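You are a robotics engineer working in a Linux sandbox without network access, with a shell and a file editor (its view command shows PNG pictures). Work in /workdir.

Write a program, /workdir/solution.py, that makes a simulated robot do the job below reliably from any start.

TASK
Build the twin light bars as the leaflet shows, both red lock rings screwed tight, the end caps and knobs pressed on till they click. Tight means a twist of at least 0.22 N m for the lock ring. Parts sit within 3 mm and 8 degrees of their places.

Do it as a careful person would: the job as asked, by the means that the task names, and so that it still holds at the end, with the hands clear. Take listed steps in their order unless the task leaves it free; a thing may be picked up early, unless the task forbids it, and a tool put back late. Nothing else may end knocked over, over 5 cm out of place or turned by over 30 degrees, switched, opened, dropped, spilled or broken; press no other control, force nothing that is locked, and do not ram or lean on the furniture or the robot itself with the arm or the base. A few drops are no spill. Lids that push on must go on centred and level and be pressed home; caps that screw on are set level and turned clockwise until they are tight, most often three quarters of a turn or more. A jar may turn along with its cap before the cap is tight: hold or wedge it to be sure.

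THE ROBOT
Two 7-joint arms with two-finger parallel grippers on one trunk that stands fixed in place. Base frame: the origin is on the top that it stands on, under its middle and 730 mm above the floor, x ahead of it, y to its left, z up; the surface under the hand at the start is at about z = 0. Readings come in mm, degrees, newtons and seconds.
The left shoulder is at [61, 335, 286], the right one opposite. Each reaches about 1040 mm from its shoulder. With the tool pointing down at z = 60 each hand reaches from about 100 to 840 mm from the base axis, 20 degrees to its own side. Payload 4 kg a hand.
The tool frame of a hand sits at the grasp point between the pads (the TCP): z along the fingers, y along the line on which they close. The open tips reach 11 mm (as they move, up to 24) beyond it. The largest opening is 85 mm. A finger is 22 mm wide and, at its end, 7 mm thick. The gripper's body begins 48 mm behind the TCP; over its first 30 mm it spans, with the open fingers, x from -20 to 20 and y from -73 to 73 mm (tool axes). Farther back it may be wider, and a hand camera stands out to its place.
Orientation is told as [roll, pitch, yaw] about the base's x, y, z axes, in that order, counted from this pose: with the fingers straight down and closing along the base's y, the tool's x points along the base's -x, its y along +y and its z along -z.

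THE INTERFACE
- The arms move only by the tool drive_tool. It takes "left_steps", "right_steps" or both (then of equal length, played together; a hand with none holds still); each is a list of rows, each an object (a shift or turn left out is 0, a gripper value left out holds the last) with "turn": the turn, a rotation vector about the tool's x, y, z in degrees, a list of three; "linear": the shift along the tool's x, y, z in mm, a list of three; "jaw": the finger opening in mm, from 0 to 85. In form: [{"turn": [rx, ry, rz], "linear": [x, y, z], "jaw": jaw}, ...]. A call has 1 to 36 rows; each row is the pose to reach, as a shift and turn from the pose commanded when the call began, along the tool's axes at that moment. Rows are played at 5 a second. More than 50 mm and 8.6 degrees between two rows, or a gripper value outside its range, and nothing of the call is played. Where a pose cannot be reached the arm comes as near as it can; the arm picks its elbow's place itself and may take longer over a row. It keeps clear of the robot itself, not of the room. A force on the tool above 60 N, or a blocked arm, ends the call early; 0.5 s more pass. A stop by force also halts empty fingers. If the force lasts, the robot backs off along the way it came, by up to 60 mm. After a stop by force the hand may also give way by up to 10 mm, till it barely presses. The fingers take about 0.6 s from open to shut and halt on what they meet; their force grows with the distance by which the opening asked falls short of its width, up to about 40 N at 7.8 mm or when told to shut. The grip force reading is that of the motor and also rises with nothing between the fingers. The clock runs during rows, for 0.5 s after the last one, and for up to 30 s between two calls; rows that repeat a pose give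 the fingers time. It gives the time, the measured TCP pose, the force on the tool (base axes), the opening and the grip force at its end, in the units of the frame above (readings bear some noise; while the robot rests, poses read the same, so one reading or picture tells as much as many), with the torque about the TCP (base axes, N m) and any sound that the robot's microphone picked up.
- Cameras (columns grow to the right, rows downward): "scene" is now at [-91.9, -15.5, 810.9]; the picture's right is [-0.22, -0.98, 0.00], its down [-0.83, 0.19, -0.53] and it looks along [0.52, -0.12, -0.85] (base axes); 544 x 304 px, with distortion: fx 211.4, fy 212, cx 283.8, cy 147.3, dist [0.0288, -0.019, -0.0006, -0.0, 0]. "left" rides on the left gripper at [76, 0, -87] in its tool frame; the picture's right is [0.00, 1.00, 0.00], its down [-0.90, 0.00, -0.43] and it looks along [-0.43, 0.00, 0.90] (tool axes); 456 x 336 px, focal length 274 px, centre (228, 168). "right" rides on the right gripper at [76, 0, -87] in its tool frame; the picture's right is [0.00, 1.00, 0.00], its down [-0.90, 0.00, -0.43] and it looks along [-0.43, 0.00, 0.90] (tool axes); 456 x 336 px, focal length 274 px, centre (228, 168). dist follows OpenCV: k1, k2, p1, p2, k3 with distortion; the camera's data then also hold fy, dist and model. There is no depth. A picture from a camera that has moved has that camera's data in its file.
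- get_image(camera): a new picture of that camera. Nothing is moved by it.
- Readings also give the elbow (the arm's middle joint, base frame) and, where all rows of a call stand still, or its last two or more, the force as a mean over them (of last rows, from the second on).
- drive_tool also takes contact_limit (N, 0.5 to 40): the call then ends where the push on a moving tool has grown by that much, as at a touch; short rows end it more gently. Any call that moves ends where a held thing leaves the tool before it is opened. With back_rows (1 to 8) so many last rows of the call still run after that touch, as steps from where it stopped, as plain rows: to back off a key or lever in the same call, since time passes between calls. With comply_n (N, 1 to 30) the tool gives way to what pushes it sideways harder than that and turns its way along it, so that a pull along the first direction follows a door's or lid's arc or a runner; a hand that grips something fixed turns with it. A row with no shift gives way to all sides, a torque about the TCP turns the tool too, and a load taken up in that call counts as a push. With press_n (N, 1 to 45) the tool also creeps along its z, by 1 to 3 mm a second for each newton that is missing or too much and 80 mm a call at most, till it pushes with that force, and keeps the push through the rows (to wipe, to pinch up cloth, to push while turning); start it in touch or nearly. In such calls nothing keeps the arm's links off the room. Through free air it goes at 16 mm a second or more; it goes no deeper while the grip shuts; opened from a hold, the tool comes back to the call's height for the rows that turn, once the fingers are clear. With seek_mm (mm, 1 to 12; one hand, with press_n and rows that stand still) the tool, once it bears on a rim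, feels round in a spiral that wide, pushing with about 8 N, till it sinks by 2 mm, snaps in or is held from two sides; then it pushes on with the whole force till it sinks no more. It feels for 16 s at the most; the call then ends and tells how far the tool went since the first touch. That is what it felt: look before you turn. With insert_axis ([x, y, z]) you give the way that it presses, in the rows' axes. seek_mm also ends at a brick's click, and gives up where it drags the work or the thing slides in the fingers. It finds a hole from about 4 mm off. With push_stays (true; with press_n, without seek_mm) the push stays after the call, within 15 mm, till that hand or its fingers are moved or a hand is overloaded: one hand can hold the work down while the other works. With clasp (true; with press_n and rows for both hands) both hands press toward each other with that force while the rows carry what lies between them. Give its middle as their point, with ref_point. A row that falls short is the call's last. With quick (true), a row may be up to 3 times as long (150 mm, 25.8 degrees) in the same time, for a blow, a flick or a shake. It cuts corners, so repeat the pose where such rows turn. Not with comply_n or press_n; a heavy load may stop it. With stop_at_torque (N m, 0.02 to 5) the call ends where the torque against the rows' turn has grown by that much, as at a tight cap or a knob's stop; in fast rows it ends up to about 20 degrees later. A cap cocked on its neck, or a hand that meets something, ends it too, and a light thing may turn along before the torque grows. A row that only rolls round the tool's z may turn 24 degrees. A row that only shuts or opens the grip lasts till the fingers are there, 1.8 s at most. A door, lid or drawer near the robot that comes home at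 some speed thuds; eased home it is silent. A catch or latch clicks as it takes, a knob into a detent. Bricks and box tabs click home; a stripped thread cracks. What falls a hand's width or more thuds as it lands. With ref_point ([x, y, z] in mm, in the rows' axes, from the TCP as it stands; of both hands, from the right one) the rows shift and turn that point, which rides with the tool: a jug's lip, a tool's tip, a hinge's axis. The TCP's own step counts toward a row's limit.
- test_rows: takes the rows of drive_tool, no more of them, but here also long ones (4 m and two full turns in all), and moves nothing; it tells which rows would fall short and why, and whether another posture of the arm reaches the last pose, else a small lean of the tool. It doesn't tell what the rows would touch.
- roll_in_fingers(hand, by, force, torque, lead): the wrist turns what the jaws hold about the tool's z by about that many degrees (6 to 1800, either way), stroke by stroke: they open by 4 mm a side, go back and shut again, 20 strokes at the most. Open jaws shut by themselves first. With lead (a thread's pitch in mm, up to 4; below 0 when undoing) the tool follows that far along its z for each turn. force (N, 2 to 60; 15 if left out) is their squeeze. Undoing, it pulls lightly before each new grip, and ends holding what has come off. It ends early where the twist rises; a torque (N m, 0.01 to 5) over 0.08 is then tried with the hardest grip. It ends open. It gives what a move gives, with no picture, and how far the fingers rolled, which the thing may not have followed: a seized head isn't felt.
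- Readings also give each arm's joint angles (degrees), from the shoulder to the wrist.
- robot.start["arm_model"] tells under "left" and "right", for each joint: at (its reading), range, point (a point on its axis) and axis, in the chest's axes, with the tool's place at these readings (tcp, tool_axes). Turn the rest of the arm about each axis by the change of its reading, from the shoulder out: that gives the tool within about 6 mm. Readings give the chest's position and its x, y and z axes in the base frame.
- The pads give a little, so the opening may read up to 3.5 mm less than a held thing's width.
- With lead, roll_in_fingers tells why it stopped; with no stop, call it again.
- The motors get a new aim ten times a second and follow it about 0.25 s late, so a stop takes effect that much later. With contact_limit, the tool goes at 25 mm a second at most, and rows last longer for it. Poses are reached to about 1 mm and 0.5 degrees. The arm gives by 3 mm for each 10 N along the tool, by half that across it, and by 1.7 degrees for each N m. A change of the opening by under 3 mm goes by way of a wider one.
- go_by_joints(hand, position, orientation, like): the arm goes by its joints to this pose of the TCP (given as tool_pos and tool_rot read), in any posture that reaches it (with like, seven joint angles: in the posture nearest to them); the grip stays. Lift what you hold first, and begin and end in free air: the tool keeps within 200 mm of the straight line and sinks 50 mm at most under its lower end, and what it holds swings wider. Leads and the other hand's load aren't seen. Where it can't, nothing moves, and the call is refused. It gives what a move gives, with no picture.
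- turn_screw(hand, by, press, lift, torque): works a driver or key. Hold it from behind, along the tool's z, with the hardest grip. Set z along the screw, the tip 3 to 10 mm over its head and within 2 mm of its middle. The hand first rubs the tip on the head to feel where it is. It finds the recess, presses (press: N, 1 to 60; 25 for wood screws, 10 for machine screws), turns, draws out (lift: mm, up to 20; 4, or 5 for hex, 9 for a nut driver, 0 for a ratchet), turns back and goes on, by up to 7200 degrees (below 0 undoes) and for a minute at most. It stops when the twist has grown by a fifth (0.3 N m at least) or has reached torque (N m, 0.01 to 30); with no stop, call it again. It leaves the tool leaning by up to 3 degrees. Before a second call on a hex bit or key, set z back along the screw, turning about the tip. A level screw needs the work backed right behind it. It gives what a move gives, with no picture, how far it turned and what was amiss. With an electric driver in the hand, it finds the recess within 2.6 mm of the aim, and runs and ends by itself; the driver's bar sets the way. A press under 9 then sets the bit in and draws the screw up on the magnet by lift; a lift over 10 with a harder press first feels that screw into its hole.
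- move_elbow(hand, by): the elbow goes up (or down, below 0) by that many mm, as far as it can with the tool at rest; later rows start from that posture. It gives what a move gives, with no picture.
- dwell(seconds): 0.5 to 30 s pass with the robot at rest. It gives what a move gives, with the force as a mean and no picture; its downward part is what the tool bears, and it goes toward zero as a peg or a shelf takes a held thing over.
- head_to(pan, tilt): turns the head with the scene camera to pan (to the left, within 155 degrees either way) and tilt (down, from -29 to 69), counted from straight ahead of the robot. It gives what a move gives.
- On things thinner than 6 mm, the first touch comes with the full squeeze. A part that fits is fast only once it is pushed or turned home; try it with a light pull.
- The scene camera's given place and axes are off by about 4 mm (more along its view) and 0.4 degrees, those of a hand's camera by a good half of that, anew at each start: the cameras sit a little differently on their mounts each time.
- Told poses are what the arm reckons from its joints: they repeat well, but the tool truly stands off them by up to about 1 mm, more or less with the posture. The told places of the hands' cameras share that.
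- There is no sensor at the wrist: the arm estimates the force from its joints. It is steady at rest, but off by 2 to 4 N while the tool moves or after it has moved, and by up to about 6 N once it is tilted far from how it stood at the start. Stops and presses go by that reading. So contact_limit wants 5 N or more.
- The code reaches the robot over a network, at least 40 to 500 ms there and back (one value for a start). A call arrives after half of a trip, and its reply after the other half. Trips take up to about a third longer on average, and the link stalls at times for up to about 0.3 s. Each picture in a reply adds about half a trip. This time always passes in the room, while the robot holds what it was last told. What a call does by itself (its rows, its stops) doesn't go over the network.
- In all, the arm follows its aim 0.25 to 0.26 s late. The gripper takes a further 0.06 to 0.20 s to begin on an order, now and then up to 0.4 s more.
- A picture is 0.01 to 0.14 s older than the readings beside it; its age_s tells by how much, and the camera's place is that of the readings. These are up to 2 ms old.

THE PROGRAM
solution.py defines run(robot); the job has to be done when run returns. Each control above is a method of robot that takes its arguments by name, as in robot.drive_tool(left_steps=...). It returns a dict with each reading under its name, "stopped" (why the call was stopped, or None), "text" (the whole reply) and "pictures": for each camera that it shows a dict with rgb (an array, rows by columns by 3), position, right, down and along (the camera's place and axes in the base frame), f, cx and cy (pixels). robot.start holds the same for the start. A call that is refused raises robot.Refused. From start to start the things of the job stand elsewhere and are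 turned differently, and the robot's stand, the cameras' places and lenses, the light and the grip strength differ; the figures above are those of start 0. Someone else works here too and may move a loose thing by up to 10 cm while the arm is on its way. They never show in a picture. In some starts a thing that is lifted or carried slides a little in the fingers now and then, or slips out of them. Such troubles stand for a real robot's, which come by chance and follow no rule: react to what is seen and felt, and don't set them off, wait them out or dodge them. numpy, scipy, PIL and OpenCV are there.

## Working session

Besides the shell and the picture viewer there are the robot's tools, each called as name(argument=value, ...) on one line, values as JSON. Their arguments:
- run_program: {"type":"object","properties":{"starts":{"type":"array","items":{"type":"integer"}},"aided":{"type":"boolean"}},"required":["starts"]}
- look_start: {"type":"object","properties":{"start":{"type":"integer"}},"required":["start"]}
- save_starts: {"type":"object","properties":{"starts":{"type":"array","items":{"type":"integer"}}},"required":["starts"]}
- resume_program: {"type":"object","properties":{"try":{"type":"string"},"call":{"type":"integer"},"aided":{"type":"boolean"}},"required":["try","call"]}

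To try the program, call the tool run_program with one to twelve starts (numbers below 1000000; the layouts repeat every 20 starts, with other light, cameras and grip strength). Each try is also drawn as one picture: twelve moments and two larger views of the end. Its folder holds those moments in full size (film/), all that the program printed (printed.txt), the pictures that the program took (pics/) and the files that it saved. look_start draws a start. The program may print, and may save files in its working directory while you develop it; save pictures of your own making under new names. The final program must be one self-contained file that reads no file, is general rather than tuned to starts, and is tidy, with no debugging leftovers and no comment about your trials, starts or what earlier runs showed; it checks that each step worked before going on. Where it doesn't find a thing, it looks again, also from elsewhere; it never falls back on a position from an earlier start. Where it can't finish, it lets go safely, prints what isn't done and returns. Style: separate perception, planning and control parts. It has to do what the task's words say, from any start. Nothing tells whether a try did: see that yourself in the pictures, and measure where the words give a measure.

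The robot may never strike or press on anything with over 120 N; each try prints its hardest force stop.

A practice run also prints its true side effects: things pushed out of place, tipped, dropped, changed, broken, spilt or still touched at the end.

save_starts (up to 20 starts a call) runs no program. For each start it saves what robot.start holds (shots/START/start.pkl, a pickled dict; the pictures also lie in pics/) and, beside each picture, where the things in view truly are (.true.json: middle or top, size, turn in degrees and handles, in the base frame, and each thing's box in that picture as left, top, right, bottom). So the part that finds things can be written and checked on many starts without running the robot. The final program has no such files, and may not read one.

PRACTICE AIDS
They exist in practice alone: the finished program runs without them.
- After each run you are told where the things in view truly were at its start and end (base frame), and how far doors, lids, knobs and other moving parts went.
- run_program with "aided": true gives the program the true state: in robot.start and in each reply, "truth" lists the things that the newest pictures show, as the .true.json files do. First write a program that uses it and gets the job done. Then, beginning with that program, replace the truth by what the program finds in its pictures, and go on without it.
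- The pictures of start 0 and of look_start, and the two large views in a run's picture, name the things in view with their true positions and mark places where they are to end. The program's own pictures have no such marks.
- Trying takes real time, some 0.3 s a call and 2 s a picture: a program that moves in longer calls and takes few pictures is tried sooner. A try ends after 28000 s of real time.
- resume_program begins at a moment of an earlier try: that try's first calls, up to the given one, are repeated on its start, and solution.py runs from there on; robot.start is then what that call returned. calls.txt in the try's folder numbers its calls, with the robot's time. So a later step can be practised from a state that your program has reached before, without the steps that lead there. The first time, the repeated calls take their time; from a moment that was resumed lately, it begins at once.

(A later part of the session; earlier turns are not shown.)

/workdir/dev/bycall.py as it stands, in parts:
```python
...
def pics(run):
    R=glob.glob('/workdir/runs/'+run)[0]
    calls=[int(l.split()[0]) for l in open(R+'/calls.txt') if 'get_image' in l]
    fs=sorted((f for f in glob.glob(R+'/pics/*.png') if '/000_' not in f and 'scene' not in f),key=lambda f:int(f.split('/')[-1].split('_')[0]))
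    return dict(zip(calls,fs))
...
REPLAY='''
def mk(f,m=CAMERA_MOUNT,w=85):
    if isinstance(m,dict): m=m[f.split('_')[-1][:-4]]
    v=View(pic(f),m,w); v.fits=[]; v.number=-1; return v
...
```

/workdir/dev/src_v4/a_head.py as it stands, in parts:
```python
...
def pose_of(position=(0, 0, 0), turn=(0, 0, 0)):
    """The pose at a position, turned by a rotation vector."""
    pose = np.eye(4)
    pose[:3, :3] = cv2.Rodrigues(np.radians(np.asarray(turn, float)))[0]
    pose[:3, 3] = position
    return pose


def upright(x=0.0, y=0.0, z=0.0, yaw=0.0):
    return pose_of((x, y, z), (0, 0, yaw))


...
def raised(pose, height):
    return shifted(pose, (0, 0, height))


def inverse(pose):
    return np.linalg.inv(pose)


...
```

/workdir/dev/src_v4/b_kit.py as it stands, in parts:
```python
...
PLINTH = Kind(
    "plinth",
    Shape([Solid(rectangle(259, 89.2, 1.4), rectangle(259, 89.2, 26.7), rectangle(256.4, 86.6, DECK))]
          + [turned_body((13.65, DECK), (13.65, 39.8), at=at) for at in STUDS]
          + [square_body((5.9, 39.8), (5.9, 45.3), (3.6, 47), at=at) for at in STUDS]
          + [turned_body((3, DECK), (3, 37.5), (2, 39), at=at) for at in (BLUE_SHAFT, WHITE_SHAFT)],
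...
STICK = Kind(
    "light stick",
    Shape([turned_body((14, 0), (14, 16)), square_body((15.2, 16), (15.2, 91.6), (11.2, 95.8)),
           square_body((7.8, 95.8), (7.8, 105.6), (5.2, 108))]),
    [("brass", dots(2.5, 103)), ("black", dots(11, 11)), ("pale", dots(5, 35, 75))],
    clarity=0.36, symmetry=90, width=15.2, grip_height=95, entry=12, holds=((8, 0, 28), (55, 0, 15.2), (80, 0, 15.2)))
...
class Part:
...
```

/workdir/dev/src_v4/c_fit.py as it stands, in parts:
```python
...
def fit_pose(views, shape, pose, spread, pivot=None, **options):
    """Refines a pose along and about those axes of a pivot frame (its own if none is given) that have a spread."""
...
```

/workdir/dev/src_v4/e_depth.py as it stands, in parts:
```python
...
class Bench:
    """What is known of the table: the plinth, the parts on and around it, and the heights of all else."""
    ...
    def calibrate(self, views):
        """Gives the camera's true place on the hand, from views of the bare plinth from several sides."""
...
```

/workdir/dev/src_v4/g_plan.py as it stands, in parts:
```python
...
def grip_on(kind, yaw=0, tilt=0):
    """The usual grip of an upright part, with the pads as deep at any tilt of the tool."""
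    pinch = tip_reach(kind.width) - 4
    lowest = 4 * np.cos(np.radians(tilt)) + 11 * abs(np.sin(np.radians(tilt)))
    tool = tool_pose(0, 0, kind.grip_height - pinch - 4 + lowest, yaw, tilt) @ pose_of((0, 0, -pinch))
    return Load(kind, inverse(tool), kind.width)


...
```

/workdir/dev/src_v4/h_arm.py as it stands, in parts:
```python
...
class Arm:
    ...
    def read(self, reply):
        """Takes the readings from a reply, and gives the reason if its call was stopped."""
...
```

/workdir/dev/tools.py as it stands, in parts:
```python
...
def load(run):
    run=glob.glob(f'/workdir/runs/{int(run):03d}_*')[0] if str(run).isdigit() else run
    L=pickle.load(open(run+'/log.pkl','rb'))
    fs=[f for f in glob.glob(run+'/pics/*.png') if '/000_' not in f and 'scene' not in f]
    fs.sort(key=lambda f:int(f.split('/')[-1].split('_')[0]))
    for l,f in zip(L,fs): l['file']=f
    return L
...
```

run_program(starts=[516,506,500,501,502,503,504])

```text
start 516: the program ran to its end; ended at 1239 s after 592 calls; force stops 0; side effects: none; picture: runs/042_start516/film.png
truly, at the start (base frame, mm): light bar plinth middle [345.0, -110.0, 24.0], turned -90.0 degrees; foot adapter middle [253.0, -16.0, 13.0], turned -114.0 degrees; light stick middle [228.0, -228.0, 54.0], turned 69.0 degrees; diffuser tube middle [147.0, 68.0, 39.0], turned 168.0 degrees; light stick middle [391.0, 87.0, 54.0], turned -164.0 degrees; diffuser tube middle [234.0, 99.0, 39.0], turned 167.0 degrees; light stick middle [179.0, -411.0, 54.0], turned -76.0 degrees; diffuser tube middle [301.0, -329.0, 39.0], turned -69.0 degrees; light stick middle [443.0, -267.0, 54.0], turned -125.0 degrees; diffuser tube middle [358.0, -410.0, 39.0], turned 166.0 degrees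; battery pack middle [434.0, -114.0, 15.0], turned 106.0 degrees; lock ring middle [151.0, 186.0, 8.0], turned -50.0 degrees; end cap middle [308.0, 66.0, 10.0], turned -99.0 degrees; blue knob middle [183.0, -215.0, 8.0], turned -96.0 degrees; lock ring middle [451.0, -383.0, 8.0], turned -29.0 degrees; end cap middle [537.0, -332.0, 10.0], turned 40.0 degrees
truly, at the end (base frame, mm): light bar plinth middle [345.0, -110.0, 24.0], turned -90.0 degrees; light stick middle [345.0, -15.0, 204.0], turned 89.0 degrees; diffuser tube middle [346.0, -15.0, 205.0], turned 137.0 degrees; light stick middle [345.0, -15.0, 108.0], turned 180.0 degrees; diffuser tube middle [345.0, -16.0, 109.0], turned 148.0 degrees; diffuser tube middle [344.0, -205.0, 205.0], turned -49.0 degrees; diffuser tube middle [345.0, -204.0, 109.0], turned -154.0 degrees; battery pack middle [362.0, -110.0, 27.0], turned 90.0 degrees; lock ring middle [345.0, -15.0, 39.0], turned -96.0 degrees; end cap middle [345.0, -15.0, 256.0], turned -114.0 degrees; blue knob middle [320.0, -82.0, 37.0], turned -70.0 degrees; lock ring middle [345.0, -205.0, 39.0], turned -16.0 degrees; end cap middle [345.0, -205.0, 256.0], turned 129.0 degrees; white knob middle [320.0, -138.0, 37.0], turned -7.0 degrees; side grip middle [490.0, 400.0, 45.0], turned -90.0 degrees; video lamp middle [412.0, 390.0, 26.0], turned -90.0 degrees
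Setback: the light stick has slid in the fingers.
Setback: the light stick has slid in the fingers.
Setback: the light stick has slid in the fingers.
The twin light bars are built.

start 506: the program ran to its end; ended at 1031 s after 453 calls; force stops 0; side effects: none; picture: runs/042_start506/film.png
truly, at the start (base frame, mm): light bar plinth middle [263.0, -36.0, 24.0], turned -79.0 degrees; foot adapter middle [369.0, -72.0, 13.0], turned 27.0 degrees; light stick middle [243.0, 177.0, 54.0], turned -65.0 degrees; diffuser tube middle [435.0, 264.0, 39.0], turned 75.0 degrees; light stick middle [215.0, 278.0, 54.0], turned -143.0 degrees; diffuser tube middle [148.0, 46.0, 39.0], turned 81.0 degrees; foot adapter middle [442.0, -250.0, 13.0], turned 76.0 degrees; light stick middle [391.0, 37.0, 54.0], turned 69.0 degrees; diffuser tube middle [385.0, -166.0, 39.0], turned -25.0 degrees; light stick middle [135.0, -113.0, 54.0], turned 89.0 degrees; diffuser tube middle [252.0, -362.0, 39.0], turned 120.0 degrees; battery pack middle [43.0, -213.0, 15.0], turned 96.0 degrees; lock ring middle [112.0, 192.0, 8.0], turned 161.0 degrees; end cap middle [418.0, 129.0, 10.0], turned 160.0 degrees; blue knob middle [448.0, 24.0, 8.0], turned 89.0 degrees; lock ring middle [154.0, -175.0, 8.0], turned 86.0 degrees
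truly, at the end (base frame, mm): light bar plinth middle [263.0, -35.0, 24.0], turned -79.0 degrees; light stick middle [244.0, 58.0, 204.0], turned 12.0 degrees; diffuser tube middle [244.0, 57.0, 205.0], turned 27.0 degrees; diffuser tube middle [244.0, 57.0, 109.0], turned 62.0 degrees; light stick middle [244.0, 57.0, 108.0], turned 11.0 degrees; diffuser tube middle [281.0, -128.0, 109.0], turned -33.0 degrees; diffuser tube middle [281.0, -128.0, 205.0], turned 142.0 degrees; battery pack middle [280.0, -32.0, 27.0], turned -79.0 degrees; lock ring middle [244.0, 58.0, 39.0], turned 138.0 degrees; end cap middle [244.0, 58.0, 256.0], turned 171.0 degrees; blue knob middle [233.0, -13.0, 37.0], turned -120.0 degrees; lock ring middle [281.0, -129.0, 39.0], turned 125.0 degrees; end cap middle [282.0, -129.0, 256.0], turned -156.0 degrees; white knob middle [244.0, -68.0, 37.0], turned -144.0 degrees; side grip middle [440.0, 500.0, 45.0], turned -90.0 degrees; side grip middle [440.0, 438.0, 45.0], turned -90.0 degrees
The twin light bars are built.

start 500: the program ran to its end; ended at 922 s after 426 calls; force stops 0; side effects: none; picture: runs/042_start500/film.png
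truly, at the start (base frame, mm): light bar plinth middle [318.0, -47.0, 24.0], turned -90.0 degrees; foot adapter middle [468.0, 33.0, 13.0], turned 54.0 degrees; light stick middle [309.0, 267.0, 54.0], turned 96.0 degrees; diffuser tube middle [380.0, 193.0, 39.0], turned -135.0 degrees; light stick middle [445.0, 261.0, 54.0], turned -17.0 degrees; diffuser tube middle [143.0, 41.0, 39.0], turned -55.0 degrees; foot adapter middle [419.0, -411.0, 13.0], turned 10.0 degrees; light stick middle [318.0, -237.0, 54.0], turned -17.0 degrees; diffuser tube middle [132.0, -229.0, 39.0], turned 47.0 degrees; light stick middle [416.0, -77.0, 54.0], turned -79.0 degrees; diffuser tube middle [469.0, -63.0, 39.0], turned 138.0 degrees; battery pack middle [151.0, -155.0, 15.0], turned 136.0 degrees; lock ring middle [75.0, 103.0, 8.0], turned 114.0 degrees; end cap middle [278.0, 169.0, 10.0], turned 156.0 degrees; blue knob middle [194.0, 0.0, 8.0], turned 28.0 degrees; lock ring middle [396.0, -222.0, 8.0], turned -102.0 degrees
truly, at the end (base frame, mm): light bar plinth middle [317.0, -47.0, 24.0], turned -90.0 degrees; light stick middle [318.0, -142.0, 204.0], turned 0.0 degrees; diffuser tube middle [317.0, 48.0, 109.0], turned -164.0 degrees; light stick middle [317.0, 48.0, 204.0], turned -90.0 degrees; diffuser tube middle [317.0, 48.0, 205.0], turned -75.0 degrees; light stick middle [318.0, -142.0, 108.0], turned -89.0 degrees; diffuser tube middle [317.0, -142.0, 205.0], turned -23.0 degrees; diffuser tube middle [318.0, -141.0, 109.0], turned 117.0 degrees; battery pack middle [334.0, -47.0, 27.0], turned 90.0 degrees; lock ring middle [317.0, 48.0, 39.0], turned 58.0 degrees; end cap middle [317.0, 48.0, 256.0], turned 146.0 degrees; blue knob middle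 [292.0, -19.0, 37.0], turned 90.0 degrees; lock ring middle [318.0, -142.0, 39.0], turned -116.0 degrees; end cap middle [318.0, -142.0, 256.0], turned -127.0 degrees; white knob middle [293.0, -75.0, 37.0], turned 32.0 degrees; side grip middle [490.0, 500.0, 45.0], turned -90.0 degrees
The twin light bars are built.

start 501: the program ran to its end; ended at 1210 s after 578 calls; force stops 0; side effects: none; picture: runs/042_start501/film.png
truly, at the start (base frame, mm): light bar plinth middle [307.0, 20.0, 24.0], turned -90.0 degrees; foot adapter middle [434.0, -96.0, 13.0], turned -97.0 degrees; light stick middle [584.0, 256.0, 54.0], turned 5.0 degrees; diffuser tube middle [204.0, 135.0, 39.0], turned -161.0 degrees; light stick middle [355.0, 198.0, 54.0], turned 141.0 degrees; diffuser tube middle [183.0, 228.0, 39.0], turned -139.0 degrees; foot adapter middle [102.0, -185.0, 13.0], turned 149.0 degrees; light stick middle [431.0, 26.0, 54.0], turned -43.0 degrees; diffuser tube middle [405.0, 134.0, 39.0], turned -26.0 degrees; light stick middle [350.0, -274.0, 54.0], turned 157.0 degrees; diffuser tube middle [159.0, -29.0, 39.0], turned 39.0 degrees; battery pack middle [122.0, 37.0, 15.0], turned 162.0 degrees; lock ring middle [464.0, 211.0, 8.0], turned -29.0 degrees; end cap middle [337.0, 291.0, 10.0], turned 15.0 degrees; blue knob middle [455.0, -34.0, 8.0], turned -70.0 degrees; lock ring middle [414.0, -191.0, 8.0], turned -13.0 degrees
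truly, at the end (base frame, mm): light bar plinth middle [307.0, 20.0, 24.0], turned -90.0 degrees; light stick middle [307.0, -75.0, 204.0], turned -89.0 degrees; diffuser tube middle [308.0, 114.0, 205.0], turned -171.0 degrees; diffuser tube middle [306.0, -74.0, 205.0], turned -173.0 degrees; light stick middle [306.0, -75.0, 108.0], turned 0.0 degrees; diffuser tube middle [307.0, 114.0, 109.0], turned -37.0 degrees; light stick middle [308.0, 114.0, 204.0], turned -90.0 degrees; diffuser tube middle [307.0, -75.0, 109.0], turned 48.0 degrees; battery pack middle [324.0, 20.0, 27.0], turned 90.0 degrees; lock ring middle [307.0, 115.0, 39.0], turned -35.0 degrees; end cap middle [307.0, -75.0, 256.0], turned -84.0 degrees; blue knob middle [282.0, 48.0, 37.0], turned 61.0 degrees; lock ring middle [306.0, -75.0, 39.0], turned 6.0 degrees; end cap middle [308.0, 114.0, 256.0], turned 65.0 degrees; white knob middle [282.0, -8.0, 37.0], turned -74.0 degrees; side grip middle [490.0, 500.0, 45.0], turned -90.0 degrees
Setback: the blue knob is not where it was.
Setback: the lock ring slipped out of the fingers.
Setback: the light stick has slid in the fingers.
The twin light bars are built.

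start 502: the program ran to its end; ended at 920 s after 430 calls; force stops 0; side effects: none; picture: runs/042_start502/film.png
truly, at the start (base frame, mm): light bar plinth middle [327.0, -28.0, 24.0], turned -74.0 degrees; foot adapter middle [186.0, -55.0, 13.0], turned -143.0 degrees; light stick middle [361.0, 242.0, 54.0], turned 73.0 degrees; diffuser tube middle [477.0, 217.0, 39.0], turned -17.0 degrees; light stick middle [353.0, 291.0, 54.0], turned 5.0 degrees; diffuser tube middle [470.0, 69.0, 39.0], turned 149.0 degrees; foot adapter middle [473.0, -133.0, 13.0], turned 159.0 degrees; light stick middle [380.0, -347.0, 54.0], turned -17.0 degrees; diffuser tube middle [173.0, 35.0, 39.0], turned 4.0 degrees; light stick middle [432.0, -218.0, 54.0], turned 92.0 degrees; diffuser tube middle [132.0, -47.0, 39.0], turned 171.0 degrees; battery pack middle [232.0, 154.0, 15.0], turned 171.0 degrees; lock ring middle [396.0, 160.0, 8.0], turned 158.0 degrees; end cap middle [228.0, 291.0, 10.0], turned -87.0 degrees; blue knob middle [229.0, -215.0, 8.0], turned -167.0 degrees; lock ring middle [220.0, -285.0, 8.0], turned 53.0 degrees
truly, at the end (base frame, mm): light bar plinth middle [327.0, -28.0, 24.0], turned -74.0 degrees; diffuser tube middle [354.0, -118.0, 205.0], turned -41.0 degrees; diffuser tube middle [354.0, -120.0, 109.0], turned 145.0 degrees; light stick middle [354.0, -119.0, 204.0], turned 16.0 degrees; diffuser tube middle [301.0, 62.0, 109.0], turned -9.0 degrees; light stick middle [354.0, -119.0, 108.0], turned 106.0 degrees; diffuser tube middle [301.0, 63.0, 205.0], turned -152.0 degrees; battery pack middle [344.0, -24.0, 27.0], turned -74.0 degrees; lock ring middle [301.0, 63.0, 39.0], turned 131.0 degrees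; end cap middle [354.0, -119.0, 256.0], turned -21.0 degrees; lock ring middle [354.0, -119.0, 39.0], turned 66.0 degrees; end cap middle [301.0, 62.0, 256.0], turned 29.0 degrees; white knob middle [311.0, -62.0, 37.0], turned 102.0 degrees; side grip middle [490.0, 500.0, 45.0], turned -90.0 degrees; side grip middle [490.0, 438.0, 45.0], turned -90.0 degrees; video lamp middle [412.0, 490.0, 26.0], turned -90.0 degrees
The twin light bars are built.

start 503: the program ran to its end; ended at 1039 s after 482 calls; force stops 0; side effects: none; picture: runs/042_start503/film.png
truly, at the start (base frame, mm): light bar plinth middle [348.0, -97.0, 24.0], turned -91.0 degrees; foot adapter middle [231.0, 152.0, 13.0], turned 164.0 degrees; light stick middle [484.0, -156.0, 54.0], turned -31.0 degrees; diffuser tube middle [429.0, 64.0, 39.0], turned -8.0 degrees; light stick middle [144.0, -9.0, 54.0], turned -48.0 degrees; diffuser tube middle [486.0, -18.0, 39.0], turned -176.0 degrees; foot adapter middle [441.0, -278.0, 13.0], turned 61.0 degrees; light stick middle [435.0, -143.0, 54.0], turned -1.0 degrees; diffuser tube middle [257.0, -167.0, 39.0], turned 71.0 degrees; light stick middle [403.0, -419.0, 54.0], turned 60.0 degrees; diffuser tube middle [204.0, -249.0, 39.0], turned -165.0 degrees; battery pack middle [99.0, 84.0, 15.0], turned 99.0 degrees; lock ring middle [220.0, 81.0, 8.0], turned -133.0 degrees; end cap middle [211.0, -52.0, 10.0], turned 112.0 degrees; blue knob middle [484.0, -218.0, 8.0], turned -174.0 degrees; lock ring middle [275.0, -333.0, 8.0], turned -40.0 degrees
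truly, at the end (base frame, mm): light bar plinth middle [348.0, -97.0, 24.0], turned -91.0 degrees; diffuser tube middle [350.0, -3.0, 109.0], turned -19.0 degrees; light stick middle [350.0, -3.0, 204.0], turned 178.0 degrees; diffuser tube middle [350.0, -3.0, 205.0], turned 172.0 degrees; light stick middle [350.0, -2.0, 108.0], turned 88.0 degrees; diffuser tube middle [346.0, -192.0, 109.0], turned 80.0 degrees; diffuser tube middle [345.0, -192.0, 205.0], turned -147.0 degrees; battery pack middle [365.0, -98.0, 27.0], turned 89.0 degrees; lock ring middle [349.0, -2.0, 39.0], turned -170.0 degrees; end cap middle [350.0, -3.0, 256.0], turned 131.0 degrees; blue knob middle [323.0, -69.0, 37.0], turned -136.0 degrees; lock ring middle [346.0, -192.0, 39.0], turned -85.0 degrees; end cap middle [346.0, -192.0, 256.0], turned -27.0 degrees; white knob middle [322.0, -125.0, 37.0], turned -23.0 degrees; side grip middle [490.0, 400.0, 45.0], turned -90.0 degrees; video lamp middle [412.0, 390.0, 26.0], turned -90.0 degrees
Setback: the lock ring slipped out of the fingers.
The twin light bars are built.

start 504: the program ran to its end; ended at 1068 s after 486 calls; force stops 0; side effects: none; picture: runs/042_start504/film.png
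truly, at the start (base frame, mm): light bar plinth middle [414.0, -41.0, 24.0], turned -91.0 degrees; foot adapter middle [162.0, 65.0, 13.0], turned -178.0 degrees; light stick middle [120.0, 243.0, 54.0], turned 3.0 degrees; diffuser tube middle [248.0, 232.0, 39.0], turned 28.0 degrees; light stick middle [558.0, 256.0, 54.0], turned 115.0 degrees; diffuser tube middle [273.0, 126.0, 39.0], turned -86.0 degrees; foot adapter middle [458.0, -273.0, 13.0], turned 106.0 degrees; light stick middle [163.0, -147.0, 54.0], turned -177.0 degrees; diffuser tube middle [139.0, -219.0, 39.0], turned -139.0 degrees; light stick middle [363.0, -266.0, 54.0], turned 161.0 degrees; diffuser tube middle [262.0, -94.0, 39.0], turned 156.0 degrees; battery pack middle [287.0, 27.0, 15.0], turned 0.0 degrees; lock ring middle [345.0, 155.0, 8.0], turned 102.0 degrees; end cap middle [438.0, 146.0, 10.0], turned 102.0 degrees; blue knob middle [408.0, 246.0, 8.0], turned -30.0 degrees; lock ring middle [269.0, -355.0, 8.0], turned 115.0 degrees
truly, at the end (base frame, mm): light bar plinth middle [414.0, -41.0, 24.0], turned -91.0 degrees; light stick middle [412.0, -135.0, 204.0], turned -1.0 degrees; diffuser tube middle [413.0, -135.0, 205.0], turned -13.0 degrees; diffuser tube middle [414.0, 55.0, 109.0], turned -107.0 degrees; diffuser tube middle [414.0, 55.0, 205.0], turned -180.0 degrees; diffuser tube middle [413.0, -135.0, 109.0], turned 96.0 degrees; battery pack middle [431.0, -40.0, 27.0], turned -91.0 degrees; lock ring middle [415.0, 54.0, 39.0], turned 76.0 degrees; end cap middle [414.0, 55.0, 256.0], turned 101.0 degrees; blue knob middle [389.0, -12.0, 37.0], turned -40.0 degrees; lock ring middle [413.0, -136.0, 39.0], turned 94.0 degrees; end cap middle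 [412.0, -135.0, 256.0], turned 119.0 degrees; white knob middle [389.0, -68.0, 37.0], turned -148.0 degrees; side grip middle [490.0, 500.0, 45.0], turned -90.0 degrees; side grip middle [490.0, 438.0, 45.0], turned -90.0 degrees; video lamp middle [412.0, 490.0, 26.0], turned -90.0 degrees
Setback: the foot adapter is not where it was.
The twin light bars are built.
```

```bash
cd /workdir/dev; cat bycall.py; sed -n '/^def follow_load/,/^$/p' src/d_find.py; grep -n "def follow_load" -A24 src/d_find.py; cat theld.py | head -40
```

```text
import json,glob,cv2
def pics(run):
    R=glob.glob('/workdir/runs/'+run)[0]
    calls=[int(l.split()[0]) for l in open(R+'/calls.txt') if 'get_image' in l]
    fs=sorted((f for f in glob.glob(R+'/pics/*.png') if '/000_' not in f and 'scene' not in f),key=lambda f:int(f.split('/')[-1].split('_')[0]))
    return dict(zip(calls,fs))
def pic(f):
    j=json.load(open(f[:-4]+'.json')); j['rgb']=cv2.imread(f)[:,:,::-1]; return j
REPLAY='''
def mk(f,m=CAMERA_MOUNT,w=85):
    if isinstance(m,dict): m=m[f.split('_')[-1][:-4]]
    v=View(pic(f),m,w); v.fits=[]; v.number=-1; return v
def ubench(r):
    fs=list(pics(r).values()); b=Bench(); V=[mk(f) for f in fs[:42]]; b.find_plinth([V[k::3] for k in range(3)])
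    m={'right':b.calibrate([mk(f) for f in fs[42:46]]),'left':b.calibrate([mk(f) for f in fs[46:50]])}
    V=[mk(f,m) for f in fs[:42]]; b.take_stock(V[::3]); b.map_clutter([V[k::3] for k in range(3)]); return b,m,V
'''
def follow_load(view, load):
    """Refines the pose of a part between the pads, and tells whether it still sits as it was gripped."""
    pads = view.tool @ pose_of((0, 0, 15))
    poses = [view.tool @ raised(load.pose, slide) for slide in (0, -6, 6)]
    fit, *slid = (fit_pose([view], load.kind.shape, pose, (1, 0, 0.3, 0, 0.2, 0), pads) for pose in poses)
    note("held", (inverse(view.tool) @ fit.pose - load.pose)[[0, 2], 3], round(fit.support, 2))  #DEV
    view.fits.append((load.kind.name, fit.pose))  #DEV
    if fit.support < max(0.75 * load.kind.clarity, best_of(slid).support):
        return False
    load.pose = inverse(view.tool) @ fit.pose
    return True
147:def follow_load(view, load):
148-    """Refines the pose of a part between the pads, and tells whether it still sits as it was gripped."""
149-    pads = view.tool @ pose_of((0, 0, 15))
150-    poses = [view.tool @ raised(load.pose, slide) for slide in (0, -6, 6)]
151-    fit, *slid = (fit_pose([view], load.kind.shape, pose, (1, 0, 0.3, 0, 0.2, 0), pads) for pose in poses)
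152-    note("held", (inverse(view.tool) @ fit.pose - load.pose)[[0, 2], 3], round(fit.support, 2))  #DEV
153-    view.fits.append((load.kind.name, fit.pose))  #DEV
154-    if fit.support < max(0.75 * load.kind.clarity, best_of(slid).support):
155-        return False
156-    load.pose = inverse(view.tool) @ fit.pose
157-    return True
exec(open('/workdir/dev/env.py').read())
rows=[];W=[]
for r in runs('022*','023*','025*','027*','038*'):
    try: L=load(r)
    except Exception as e: continue
    for i,l in enumerate(L):
        if 'file' not in l or not l['fits']: continue
        n,p=l['fits'][0]
        if l['tag'] in('hover','over') and n!='plinth' and sys.argv[1]=='h':
            v=mkview(View,l); pads=v.tool@pose_of((0,0,15)); sh=K[n].shape
            f=fit_pose([v],sh,p,(1,0,.3,0,.2,0),pads)
            old=max(fit_pose([v],sh,v.tool@raised(inverse(v.tool)@p,s),(1,0,.3,0,.2,0),pads).support for s in(-6,6))
            g=max((fit_pose([v],sh,v.tool@raised(inverse(v.tool)@p,s),(3,0,3,0,5,0),pads,reaches=(7,5,4,3,2,2,1.5,1.5)) for s in (0,)),key=lambda f:f.support)
            d=inverse(pads)@g.pose@inverse(f.pose)@pads
            rows.append((round(g.support-f.support,2),r[-12:],i,n,round(f.support,2),round(g.support,2),'caught' if f.support<max(old,.75*K[n].clarity) else '',np.round([d[0,3],d[2,3],turn_of(d)[1]],1)))
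        if l['tag']=='at' and n=='white knob' and L[i-1]['fits'] and sys.argv[1]=='w':
            v=mkview(View,l); part=Part(WHITE_KNOB,L[i-1]['fits'][0][1])
            fs=settle([v],part,play=90 if part.stands else 6)
            W.append((r[-12:],i,[(round(float(f.support),2),round(float(apart(f.pose,part.pose)),1)) for f in fs]))
rows.sort(key=lambda r:-r[0]); print(len(rows),len(W))
pickle.dump(rows,open("/tmp/rows.pkl","wb"))
for w in W:
    if max(d for s,d in w[2])>1.5: print(*w)
```

View /workdir/runs/042_start516/film.png

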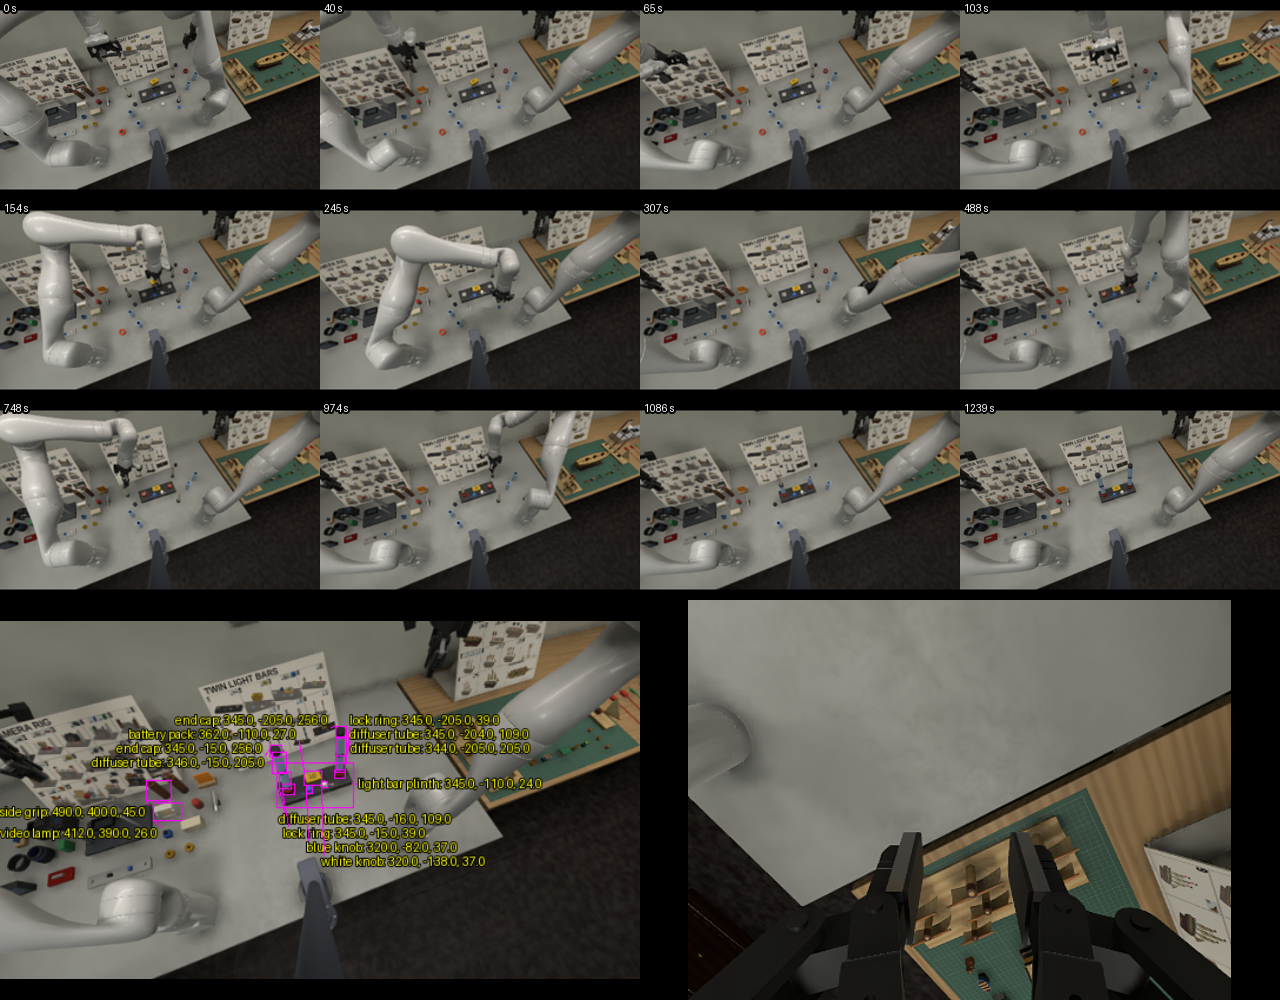

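```bash
cd /workdir/dev; python - <<'P'
from bycall import *
L=[l.split() for l in open('/workdir/runs/042_start516/calls.txt')]
s=''
for l in L:
    c={'drive_tool':'d','get_image':'I','test_rows':'T','go_by_joints':'J','roll_in_fingers':'R'}[l[3]]
    if c=='T': s+=f'\n{l[0]}({l[1]}):'
    s+=c
print(s)
P
```

```text
dJdJdIdIdIdIdIdIdIdIdIdIdIdIdIdIdIdIdIdIdIdIdIddIdIdIdIdIdIdIdIdIdIdIdIdIdIdIdIdIdIdIdIdIddIdIdIdIddIdIdIdIdJ
110(184.7):TdIddIddIddIddddI
127(209.9):TdIddIddIddIddddId
145(236.7):TddIddIddIddIddddId
164(272.7):TdIddIddIddIddddI
181(298.7):TddIddIdddIddIddddI
200(335.8):TdIddIddIddIdddddIdRRdI
223(463.1):TdIddIddIddIdddddIdRRdIdJ
248(602.6):TdIddIddIdIdddddIdIdIdIdIdIdIdIdIdIdIddIdIdIdIdIdIdId
301(703.2):TdIddIddIdIddddddIdIdIdIdIdIdIdIdIdIdIddIdIdIdIdIdIdId
355(807.8):TdId
359(819.9):TdIddIddIdIddddddIdIdIdIdIdIdIdIdIdIdIddIdIdIdIdIdIdId
413(925.9):TdId
417(937.7):TdIddIddIddIddddId
435(966.8):TdIddIddIddIddddI
452(990.0):TdIddIddIddIddddI
469(1018.9):TdIddIddIddIddddId
487(1052.4):TdIddIddIddIddddId
505(1086.3):TdIddIddIddIddddI
522(1112.5):TdIddIddIddIddddI
539(1143.9):TdIddIddIddIddddI
556(1174.5):TdIddIddIddIddddI
573(1203.0):TdIddIddIddIddddIddJ
```

```bash
cd /workdir/dev; python - <<'P'
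from bycall import *
import numpy as np
P=pics('042_start516')
ims=[]
for c in (253,256,258, 306,309,311, 364,367,369, 422,425,428):
    im=cv2.imread(P[c]); cv2.putText(im,f'{c} {P[c].split("_")[-1][:-4]}',(5,20),0,.6,(0,255,255),2); ims.append(im)
cv2.imwrite('/tmp/m.png',np.vstack([np.hstack(ims[i:i+3]) for i in range(0,12,3)]))
P
```

```text
(no output)
```

View /tmp/m.png

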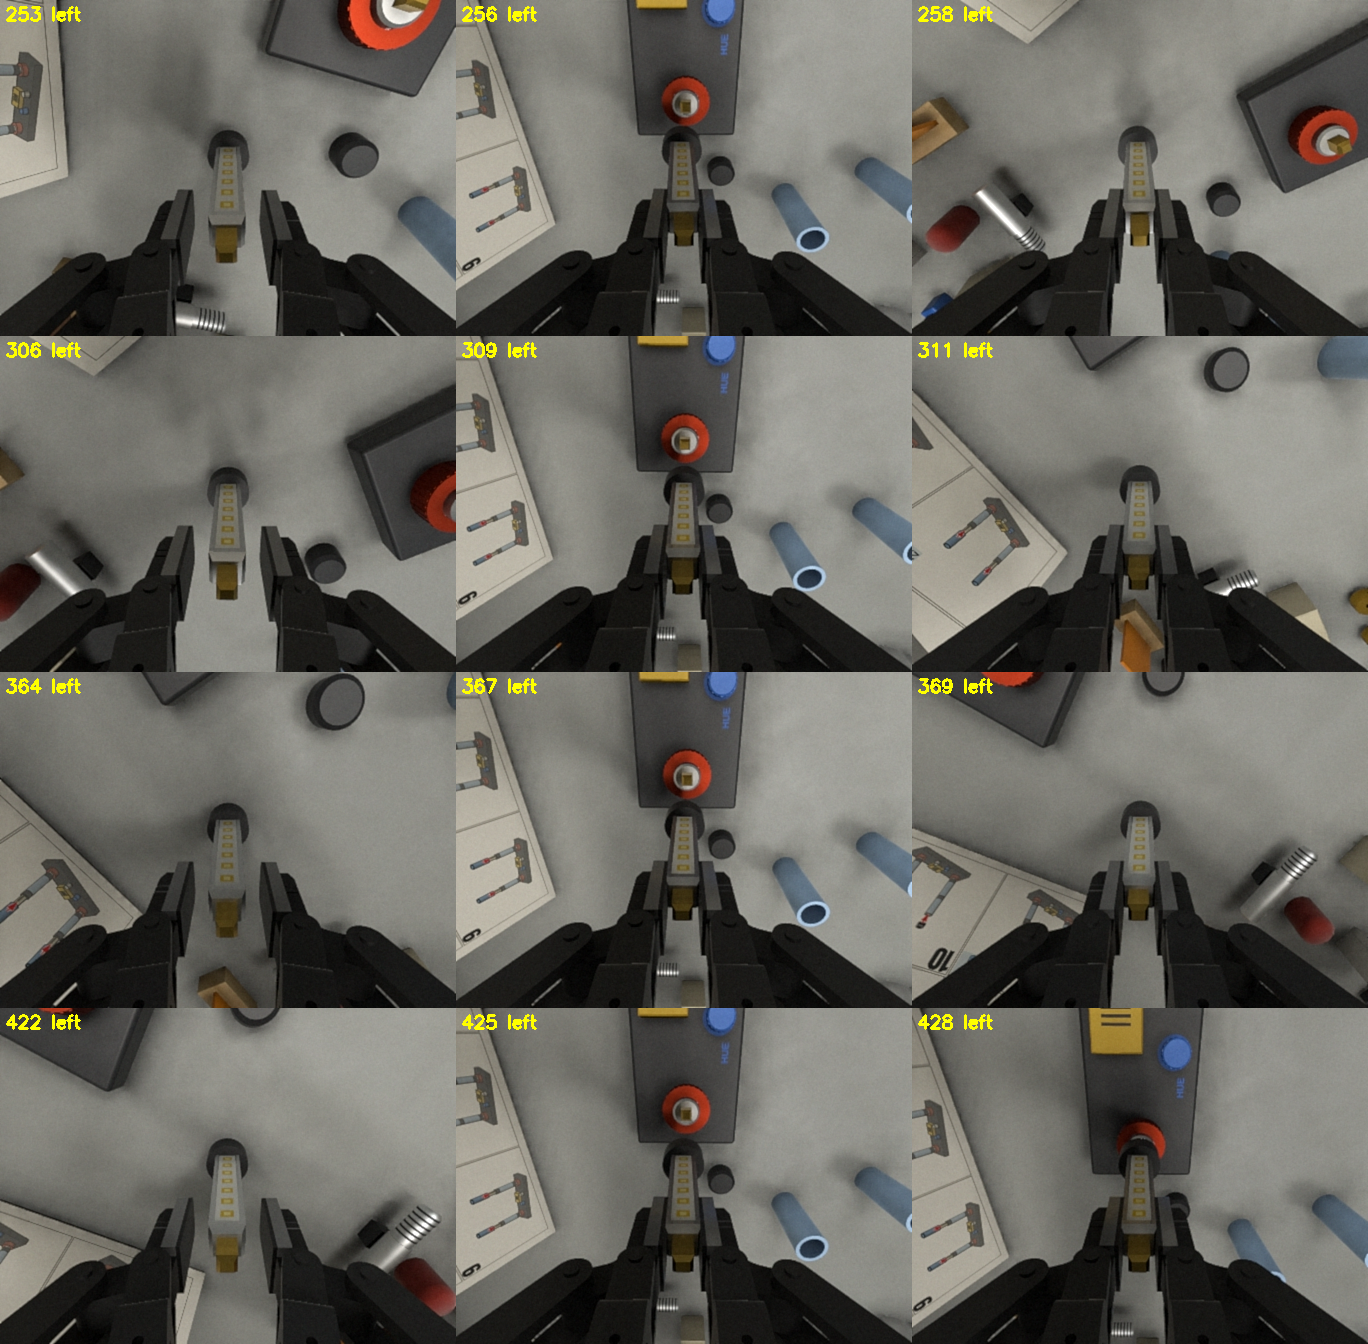

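```bash
cd /workdir/dev; cat src/c_fit.py
```

```text
# =============================================================================
# Perception
# =============================================================================

# Each colour's bounds, as logarithms, in brightness, brightness over the surroundings, red over green, green over blue.
COLOURS = {
    "red": ((-3, -3, 0.55, 0.1), (1, 3, 1.4, 0.6)),
    "yellow": ((-3, -3, 0.1, 0.5), (1, 3, 0.32, 1.3)),
    "brass": ((-1.3, -3, 0.03, 0.18), (1, 3, 0.3, 0.9)),
    "blue": ((-3, -3, -0.8, -0.9), (1, 3, -0.25, -0.33)),
    "sky": ((-3, -3, -0.25, -0.3), (1, 3, -0.06, -0.06)),
    "dark": ((-4, -3, -0.1, -0.12), (-0.42, 0.3, 0.1, 0.1)),
    "black": ((-4, -3, -0.1, -0.12), (-0.42, -0.1, 0.1, 0.1)),
    "white": ((-0.5, 0.06, -0.06, -0.06), (2, 3, 0.06, 0.08)),
    "pale": ((-0.55, -3, -0.08, -0.1), (2, 3, 0.1, 0.22)),
}
COLOUR_BLUR = (0.2, 0.08, 0.05, 0.08)
FAINT_EDGE, PLAIN_EDGE = 0.02, 0.12
LEAST_SUPPORT = 0.35
OVEREXPOSED = 170  # the brightness of a picture from which on the parts' colours wash out


def sample(image, pixels):
    """Bilinear values of an image at an array of (column, row) places."""
    shape = pixels.shape[:-1] + image.shape[2:]
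    if pixels.size == 0:
        return np.zeros(shape)
    grid = pixels.reshape(len(pixels), -1, 2).astype(np.float32)
    return cv2.remap(image, grid, None, cv2.INTER_LINEAR, borderMode=cv2.BORDER_CONSTANT).reshape(shape)


class View:
    """A hand camera's picture, with the poses of the camera and the tool."""

    def __init__(self, picture, mount, opening):
        self.rgb = np.ascontiguousarray(picture["rgb"], np.uint8)
        self.focal = picture["f"]
        self.centre = np.array([picture["cx"], picture["cy"]]) - 0.5
        told = np.eye(4)
        told[:3] = np.transpose([picture[key] for key in ("right", "down", "along", "position")])
        self.tool = told @ inverse(CAMERA_MOUNT)
        self.pose = self.tool @ mount
        self.clear = np.zeros(self.rgb.shape[:2], np.float32)
        self.clear[3:-3, 3:-3] = 1
        self.clear[self.silhouette(carry(self.tool, finger_hulls(opening)), 2)] = 0
        self.cache = {}

    def brightness(self):
        return np.float32(np.percentile(self.rgb[::3, ::3], 70))

    def tone(self, gamma):
        return (self.rgb / self.brightness()) ** gamma

    def detail(self):
        """The picture without its broad shades."""
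        tone = self.tone(0.5)
        return cv2.GaussianBlur(tone, (0, 0), 0.9) - cv2.GaussianBlur(tone, (0, 0), 3)

    def slopes(self):
        """How the colour changes along the rows and along the columns."""
        if "slopes" not in self.cache:
            tone = cv2.transform(cv2.GaussianBlur(self.tone(0.7), (0, 0), 0.7), 2 * np.eye(3) - 1 / 3)
            self.cache["slopes"] = [cv2.Scharr(tone, -1, dx, 1 - dx) / 32 for dx in (1, 0)]
        return self.cache["slopes"]

    def tints(self):
        """The picture in the terms of COLOURS, with the table taken as grey."""
        grey = cv2.transform(self.rgb, np.full((1, 3), 1 / 3))
        low, high = np.percentile(grey[::3, ::3], (55, 90))
        table = np.float32(np.median(self.rgb[(grey >= low) & (grey <= high)], axis=0))
        red, green, blue = cv2.split(np.log(cv2.GaussianBlur(self.rgb / table, (0, 0), 0.7) + 0.05))
        around = cv2.medianBlur(grey, 2 * int(28 * self.focal / max(self.pose[2, 3], 80)) + 1)
        bright = (red + green + blue) / 3
        glint = 0.15 * ((self.rgb[..., 0] > 245) & (green - blue > 0.15))  # the red that is cut off on shiny brass
        return bright, bright - np.log(around / table.mean() + 0.05), red + glint - green, green - blue

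    def paint(self, colour):
        """How well each pixel shows a colour, from 0 to 255."""
        if colour not in self.cache:
            tints = self.tints()
            for name, bounds in COLOURS.items():
                within = [np.minimum(tint - low, high - tint) / blur
                          for tint, low, high, blur in zip(tints, *bounds, COLOUR_BLUR)]
                self.cache[name] = np.uint8(255 * np.clip(np.min(within, axis=0) + 0.5, 0, 1))
        return self.cache[colour]

    def likeness(self, colour, pixels):
        """How well these pixels show a colour (0 to 1), and whether they show anything."""
        shown = sample(self.clear, pixels)
        return np.array([sample(self.paint(colour), pixels) * shown / 255, shown])

    def pixels(self, in_camera):
        return self.centre + self.focal * in_camera[..., :2] / np.maximum(in_camera[..., 2:], 5)

    def project(self, points):
        return self.pixels(carry(inverse(self.pose), points))

    def on_level(self, pixels, z):
        """Where the rays through these pixels meet the level z."""
        flat = (np.asarray(pixels, float) - self.centre) / self.focal
        rays = flat @ self.pose[:3, :2].T + self.pose[:3, 2]
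        return self.pose[:3, 3] + rays * (z - self.pose[2, 3]) / np.minimum(rays[..., 2:], -1e-3)

    def borrow(self, other, image, z):
        """An image of another view as this view would see it if everything lay at the level z."""
        size = self.clear.shape[::-1]
        frame = np.float32(list(product((0, size[0]), (0, size[1]))))
        warp = cv2.getPerspectiveTransform(np.float32(other.project(self.on_level(frame, z))), frame)
        return cv2.warpPerspective(image, warp, size)

    def silhouette(self, hulls, margin):
        mask = np.zeros(self.rgb.shape[:2], np.uint8)
        for corners in hulls:
            outline = cv2.convexHull(np.round(self.project(corners) * 8).astype(np.int32))
            cv2.fillConvexPoly(mask, outline, 1, shift=3)
        return cv2.dilate(mask, np.ones((2 * margin + 1,) * 2, np.uint8)) > 0

    def without(self, hulls, margin=2):
        """This view, with what these bodies hide left out."""
        view = copy(self)
        view.clear = self.clear * ~self.silhouette(hulls, margin)
        return view

    def changed_since(self, earlier):
        """This view, with colours only where it differs from an earlier one from the same place."""
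        now, then = self.detail(), self.borrow(earlier, earlier.detail(), DECK)
        unlike, busy = (cv2.blur(np.abs(image).sum(2), (5, 5)) for image in (now - then, then))
        changed = cv2.dilate(np.uint8(unlike > 0.05 + 0.6 * busy), np.ones((11, 11), np.uint8))
        view = copy(self)
        view.cache = {colour: self.paint(colour) * changed for colour in COLOURS}
        return view

    def contrast(self, pixels, normals):
        """How fast the colour changes along the normals."""
        return length(sum(sample(slope, pixels) * normals[..., i, None] for i, slope in enumerate(self.slopes())))

    def outline(self, shape, in_camera):
        """A shape's visible edge points, with their pixels and their normals in the picture."""
        points, tangents = shape.visible_edges(inverse(in_camera)[:3, 3])
        pixels = self.pixels(carry(in_camera, points))
        along = self.pixels(carry(in_camera, points + 0.1 * tangents)) - pixels
        return points, pixels, along[:, ::-1] * [1, -1] / (length(along)[:, None] + 1e-9)

    def match(self, shape, in_camera, reach):
        """Pairs a shape's edge points with the picture's edges within so many pixels."""
        points, pixels, normals = self.outline(shape, in_camera)
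        shown = sample(self.clear, pixels) > 0.99
        steps = np.arange(-reach - 0.5, reach + 0.6, 0.5)
        profile = self.contrast(pixels[:, None] + steps[:, None] * normals[:, None], normals[:, None])
        profile = ndimage.gaussian_filter1d(profile, 0.8, axis=1, mode="nearest")
        before, middle, after = profile[:, :-2], profile[:, 1:-1], profile[:, 2:]
        peaks = middle * ((middle >= before) & (middle > after))
        appeal = np.sqrt(peaks) * np.exp(-0.5 * (steps[1:-1] / reach) ** 2)
        best = np.arange(len(points)), appeal.argmax(1)
        bend = np.maximum(2 * middle[best] - before[best] - after[best], 1e-6)
        offsets = steps[1:-1][best[1]] + 0.25 * np.clip((after[best] - before[best]) / bend, -1, 1)
        weights = np.clip((peaks[best] - FAINT_EDGE) / (PLAIN_EDGE - FAINT_EDGE), 0, 1)
        return points[shown], (pixels + offsets[:, None] * normals)[shown], normals[shown], weights[shown]


@dataclass
class Fit:
    """How a shape lies on the edges of some pictures."""
    values: np.ndarray = None
    support: float = 0.0  # the share of its edge points that the pictures bear out
    count: int = 0  # of its edge points in the pictures
    pose: np.ndarray = None
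    colour: float = 1.0  # how well the pictures show its colours there

    @property
    def score(self):
        return self.support * np.sqrt(self.colour)

    @property
    def evidence(self):
        """Grows with each edge that is borne out, and shrinks with each that is missing."""
        return (self.support - LEAST_SUPPORT) * self.count * np.sqrt(self.colour)


def fit_edges(views, shape, in_camera, spread, reaches=(4, 3, 2, 2, 1.5, 1.5)):
    """Finds the values for which in_camera(values, view) lays a shape on the pictures' edges.

    The values start at zero and are expected within their spread.
    """
    spread = np.asarray(spread, float)
    values = np.zeros(len(spread))
    for reach in reaches:
        pairs = [view.match(shape, in_camera(values, view), reach) for view in views]
        strength = np.concatenate([[]] + [pair[3] for pair in pairs])
        if len(strength) < 12:
            return Fit(values)

        def misses(trial):
            return np.concatenate([((view.pixels(carry(in_camera(trial, view), points)) - found) * normals).sum(1)
                                   for view, (points, found, normals, _) in zip(views, pairs)])

        miss = misses(values)
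        slope = np.transpose([(misses(values + step) - miss) / 0.01 for step in 0.01 * np.eye(len(values))])
        for _ in range(4):
            weight = strength / (1 + (miss / (0.35 * reach)) ** 2)
            stiffness = slope.T * weight @ slope + np.diag(spread ** -2)
            step = -np.linalg.solve(stiffness, slope.T * weight @ miss + values / spread ** 2)
            values, miss = values + step, miss + slope @ step
    return Fit(values, np.mean(np.sqrt(strength) * np.exp(-0.5 * (miss / 0.7) ** 2)), len(strength))


def fit_pose(views, shape, pose, spread, pivot=None, **options):
    """Refines a pose along and about those axes of a pivot frame (its own if none is given) that have a spread."""
    pivot = pose if pivot is None else pivot
    spread, in_pivot = np.asarray(spread, float), inverse(pivot) @ pose
    axes = np.eye(6)[spread > 0]

    def moved(values):
        change = values @ axes
        return pivot @ pose_of(change[:3], change[3:]) @ in_pivot

    fit = fit_edges(views, shape, lambda values, view: inverse(view.pose) @ moved(values), axes @ spread, **options)
    return replace(fit, pose=moved(fit.values))
```

```bash
cd /workdir/dev; cat > t27.py <<'P'
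exec(open('/workdir/dev/env.py').read())
from bycall import *
exec(REPLAY)
r='042_start516'; P=pics(r); fs=list(P.values())
b=Bench(); b.plinth=Part(PLINTH,upright(345,-110,0,-90))
m={'right':b.calibrate([mk(f) for f in fs[42:46]]),'left':b.calibrate([mk(f) for f in fs[46:50]])}
for c in (256,258,309,311,367,369,425,428,443,446):
    v=mk(P[c],m,15.2); load=grip_on(STICK); pads=v.tool@pose_of((0,0,15)); o=[]
    for s in (0,-6,6):
        f=fit_pose([v],STICK.shape,v.tool@raised(load.pose,s),(1,0,.3,0,.2,0),pads); o.append((round(float(f.support),2),np.round((inverse(v.tool)@f.pose-load.pose)[[0,2],3],1).tolist()))
    print(c,o)
P
python t27.py; grep -h -A3 "plan light stick to seat" ../runs/0{25,38,39,40}*/notes.txt >/dev/null; python - <<'P'
import glob,collections,numpy as np
D=collections.defaultdict(list)
for f in glob.glob('/workdir/runs/0[2-4]*/notes.txt'):
    k=None
    for l in open(f):
        w=l.split()
        if len(w)>3 and w[1]=='plan': k=' '.join(w[2:4])
        if len(w)>2 and w[1]=='held': D[k].append(float(w[-1]))
for k,v in D.items(): print(k,len(v),np.percentile(v,[0,2,5,10,25,50]).round(2))
P
```

```text
256 [(0.16, [-0.5, -0.0]), (0.15, [1.0, -5.9]), (0.27, [1.7, 6.1])]
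258 [(0.15, [0.6, 0.0]), (0.14, [1.0, -5.9]), (0.27, [1.6, 6.1])]
309 [(0.51, [0.5, 0.1]), (0.33, [-0.4, -6.0]), (0.59, [-1.4, 6.0])]
311 [(0.47, [0.8, 0.1]), (0.31, [0.3, -5.9]), (0.63, [-0.9, 6.1])]
367 [(0.36, [1.3, 0.1]), (0.32, [-0.4, -5.9]), (0.51, [-0.3, 6.0])]
369 [(0.4, [1.1, 0.1]), (0.29, [-0.1, -5.9]), (0.53, [-0.4, 6.0])]
425 [(0.54, [0.1, -0.1]), (0.41, [2.1, -5.9]), (0.39, [-1.2, 6.0])]
428 [(0.52, [0.0, -0.1]), (0.39, [2.1, -5.9]), (0.39, [-1.7, 6.1])]
443 [(0.61, [-0.2, 0.1]), (0.48, [1.7, -5.9]), (0.54, [-2.5, 5.8])]
446 [(0.65, [-0.3, 0.2]), (0.49, [1.6, -5.9]), (0.43, [-0.2, 6.0])]Traceback (most recent call last):
  File "<stdin>", line 8, in <module>
ValueError: could not convert string to float: 'SLID'
```

```bash
cd /workdir/dev; python - <<'P'
from bycall import *
import numpy as np
P=pics('042_start516')
ims=[]
for c in (256,309,367,425,443):
    im=cv2.resize(cv2.imread(P[c])[115:280,195:262],None,fx=4,fy=4,interpolation=cv2.INTER_CUBIC); im=cv2.convertScaleAbs(im,alpha=1.6); cv2.putText(im,f'{c}',(5,20),0,.6,(0,255,255),2); ims.append(im)
cv2.imwrite('/tmp/m.png',np.hstack(ims))
P
```

```text
(no output)
```

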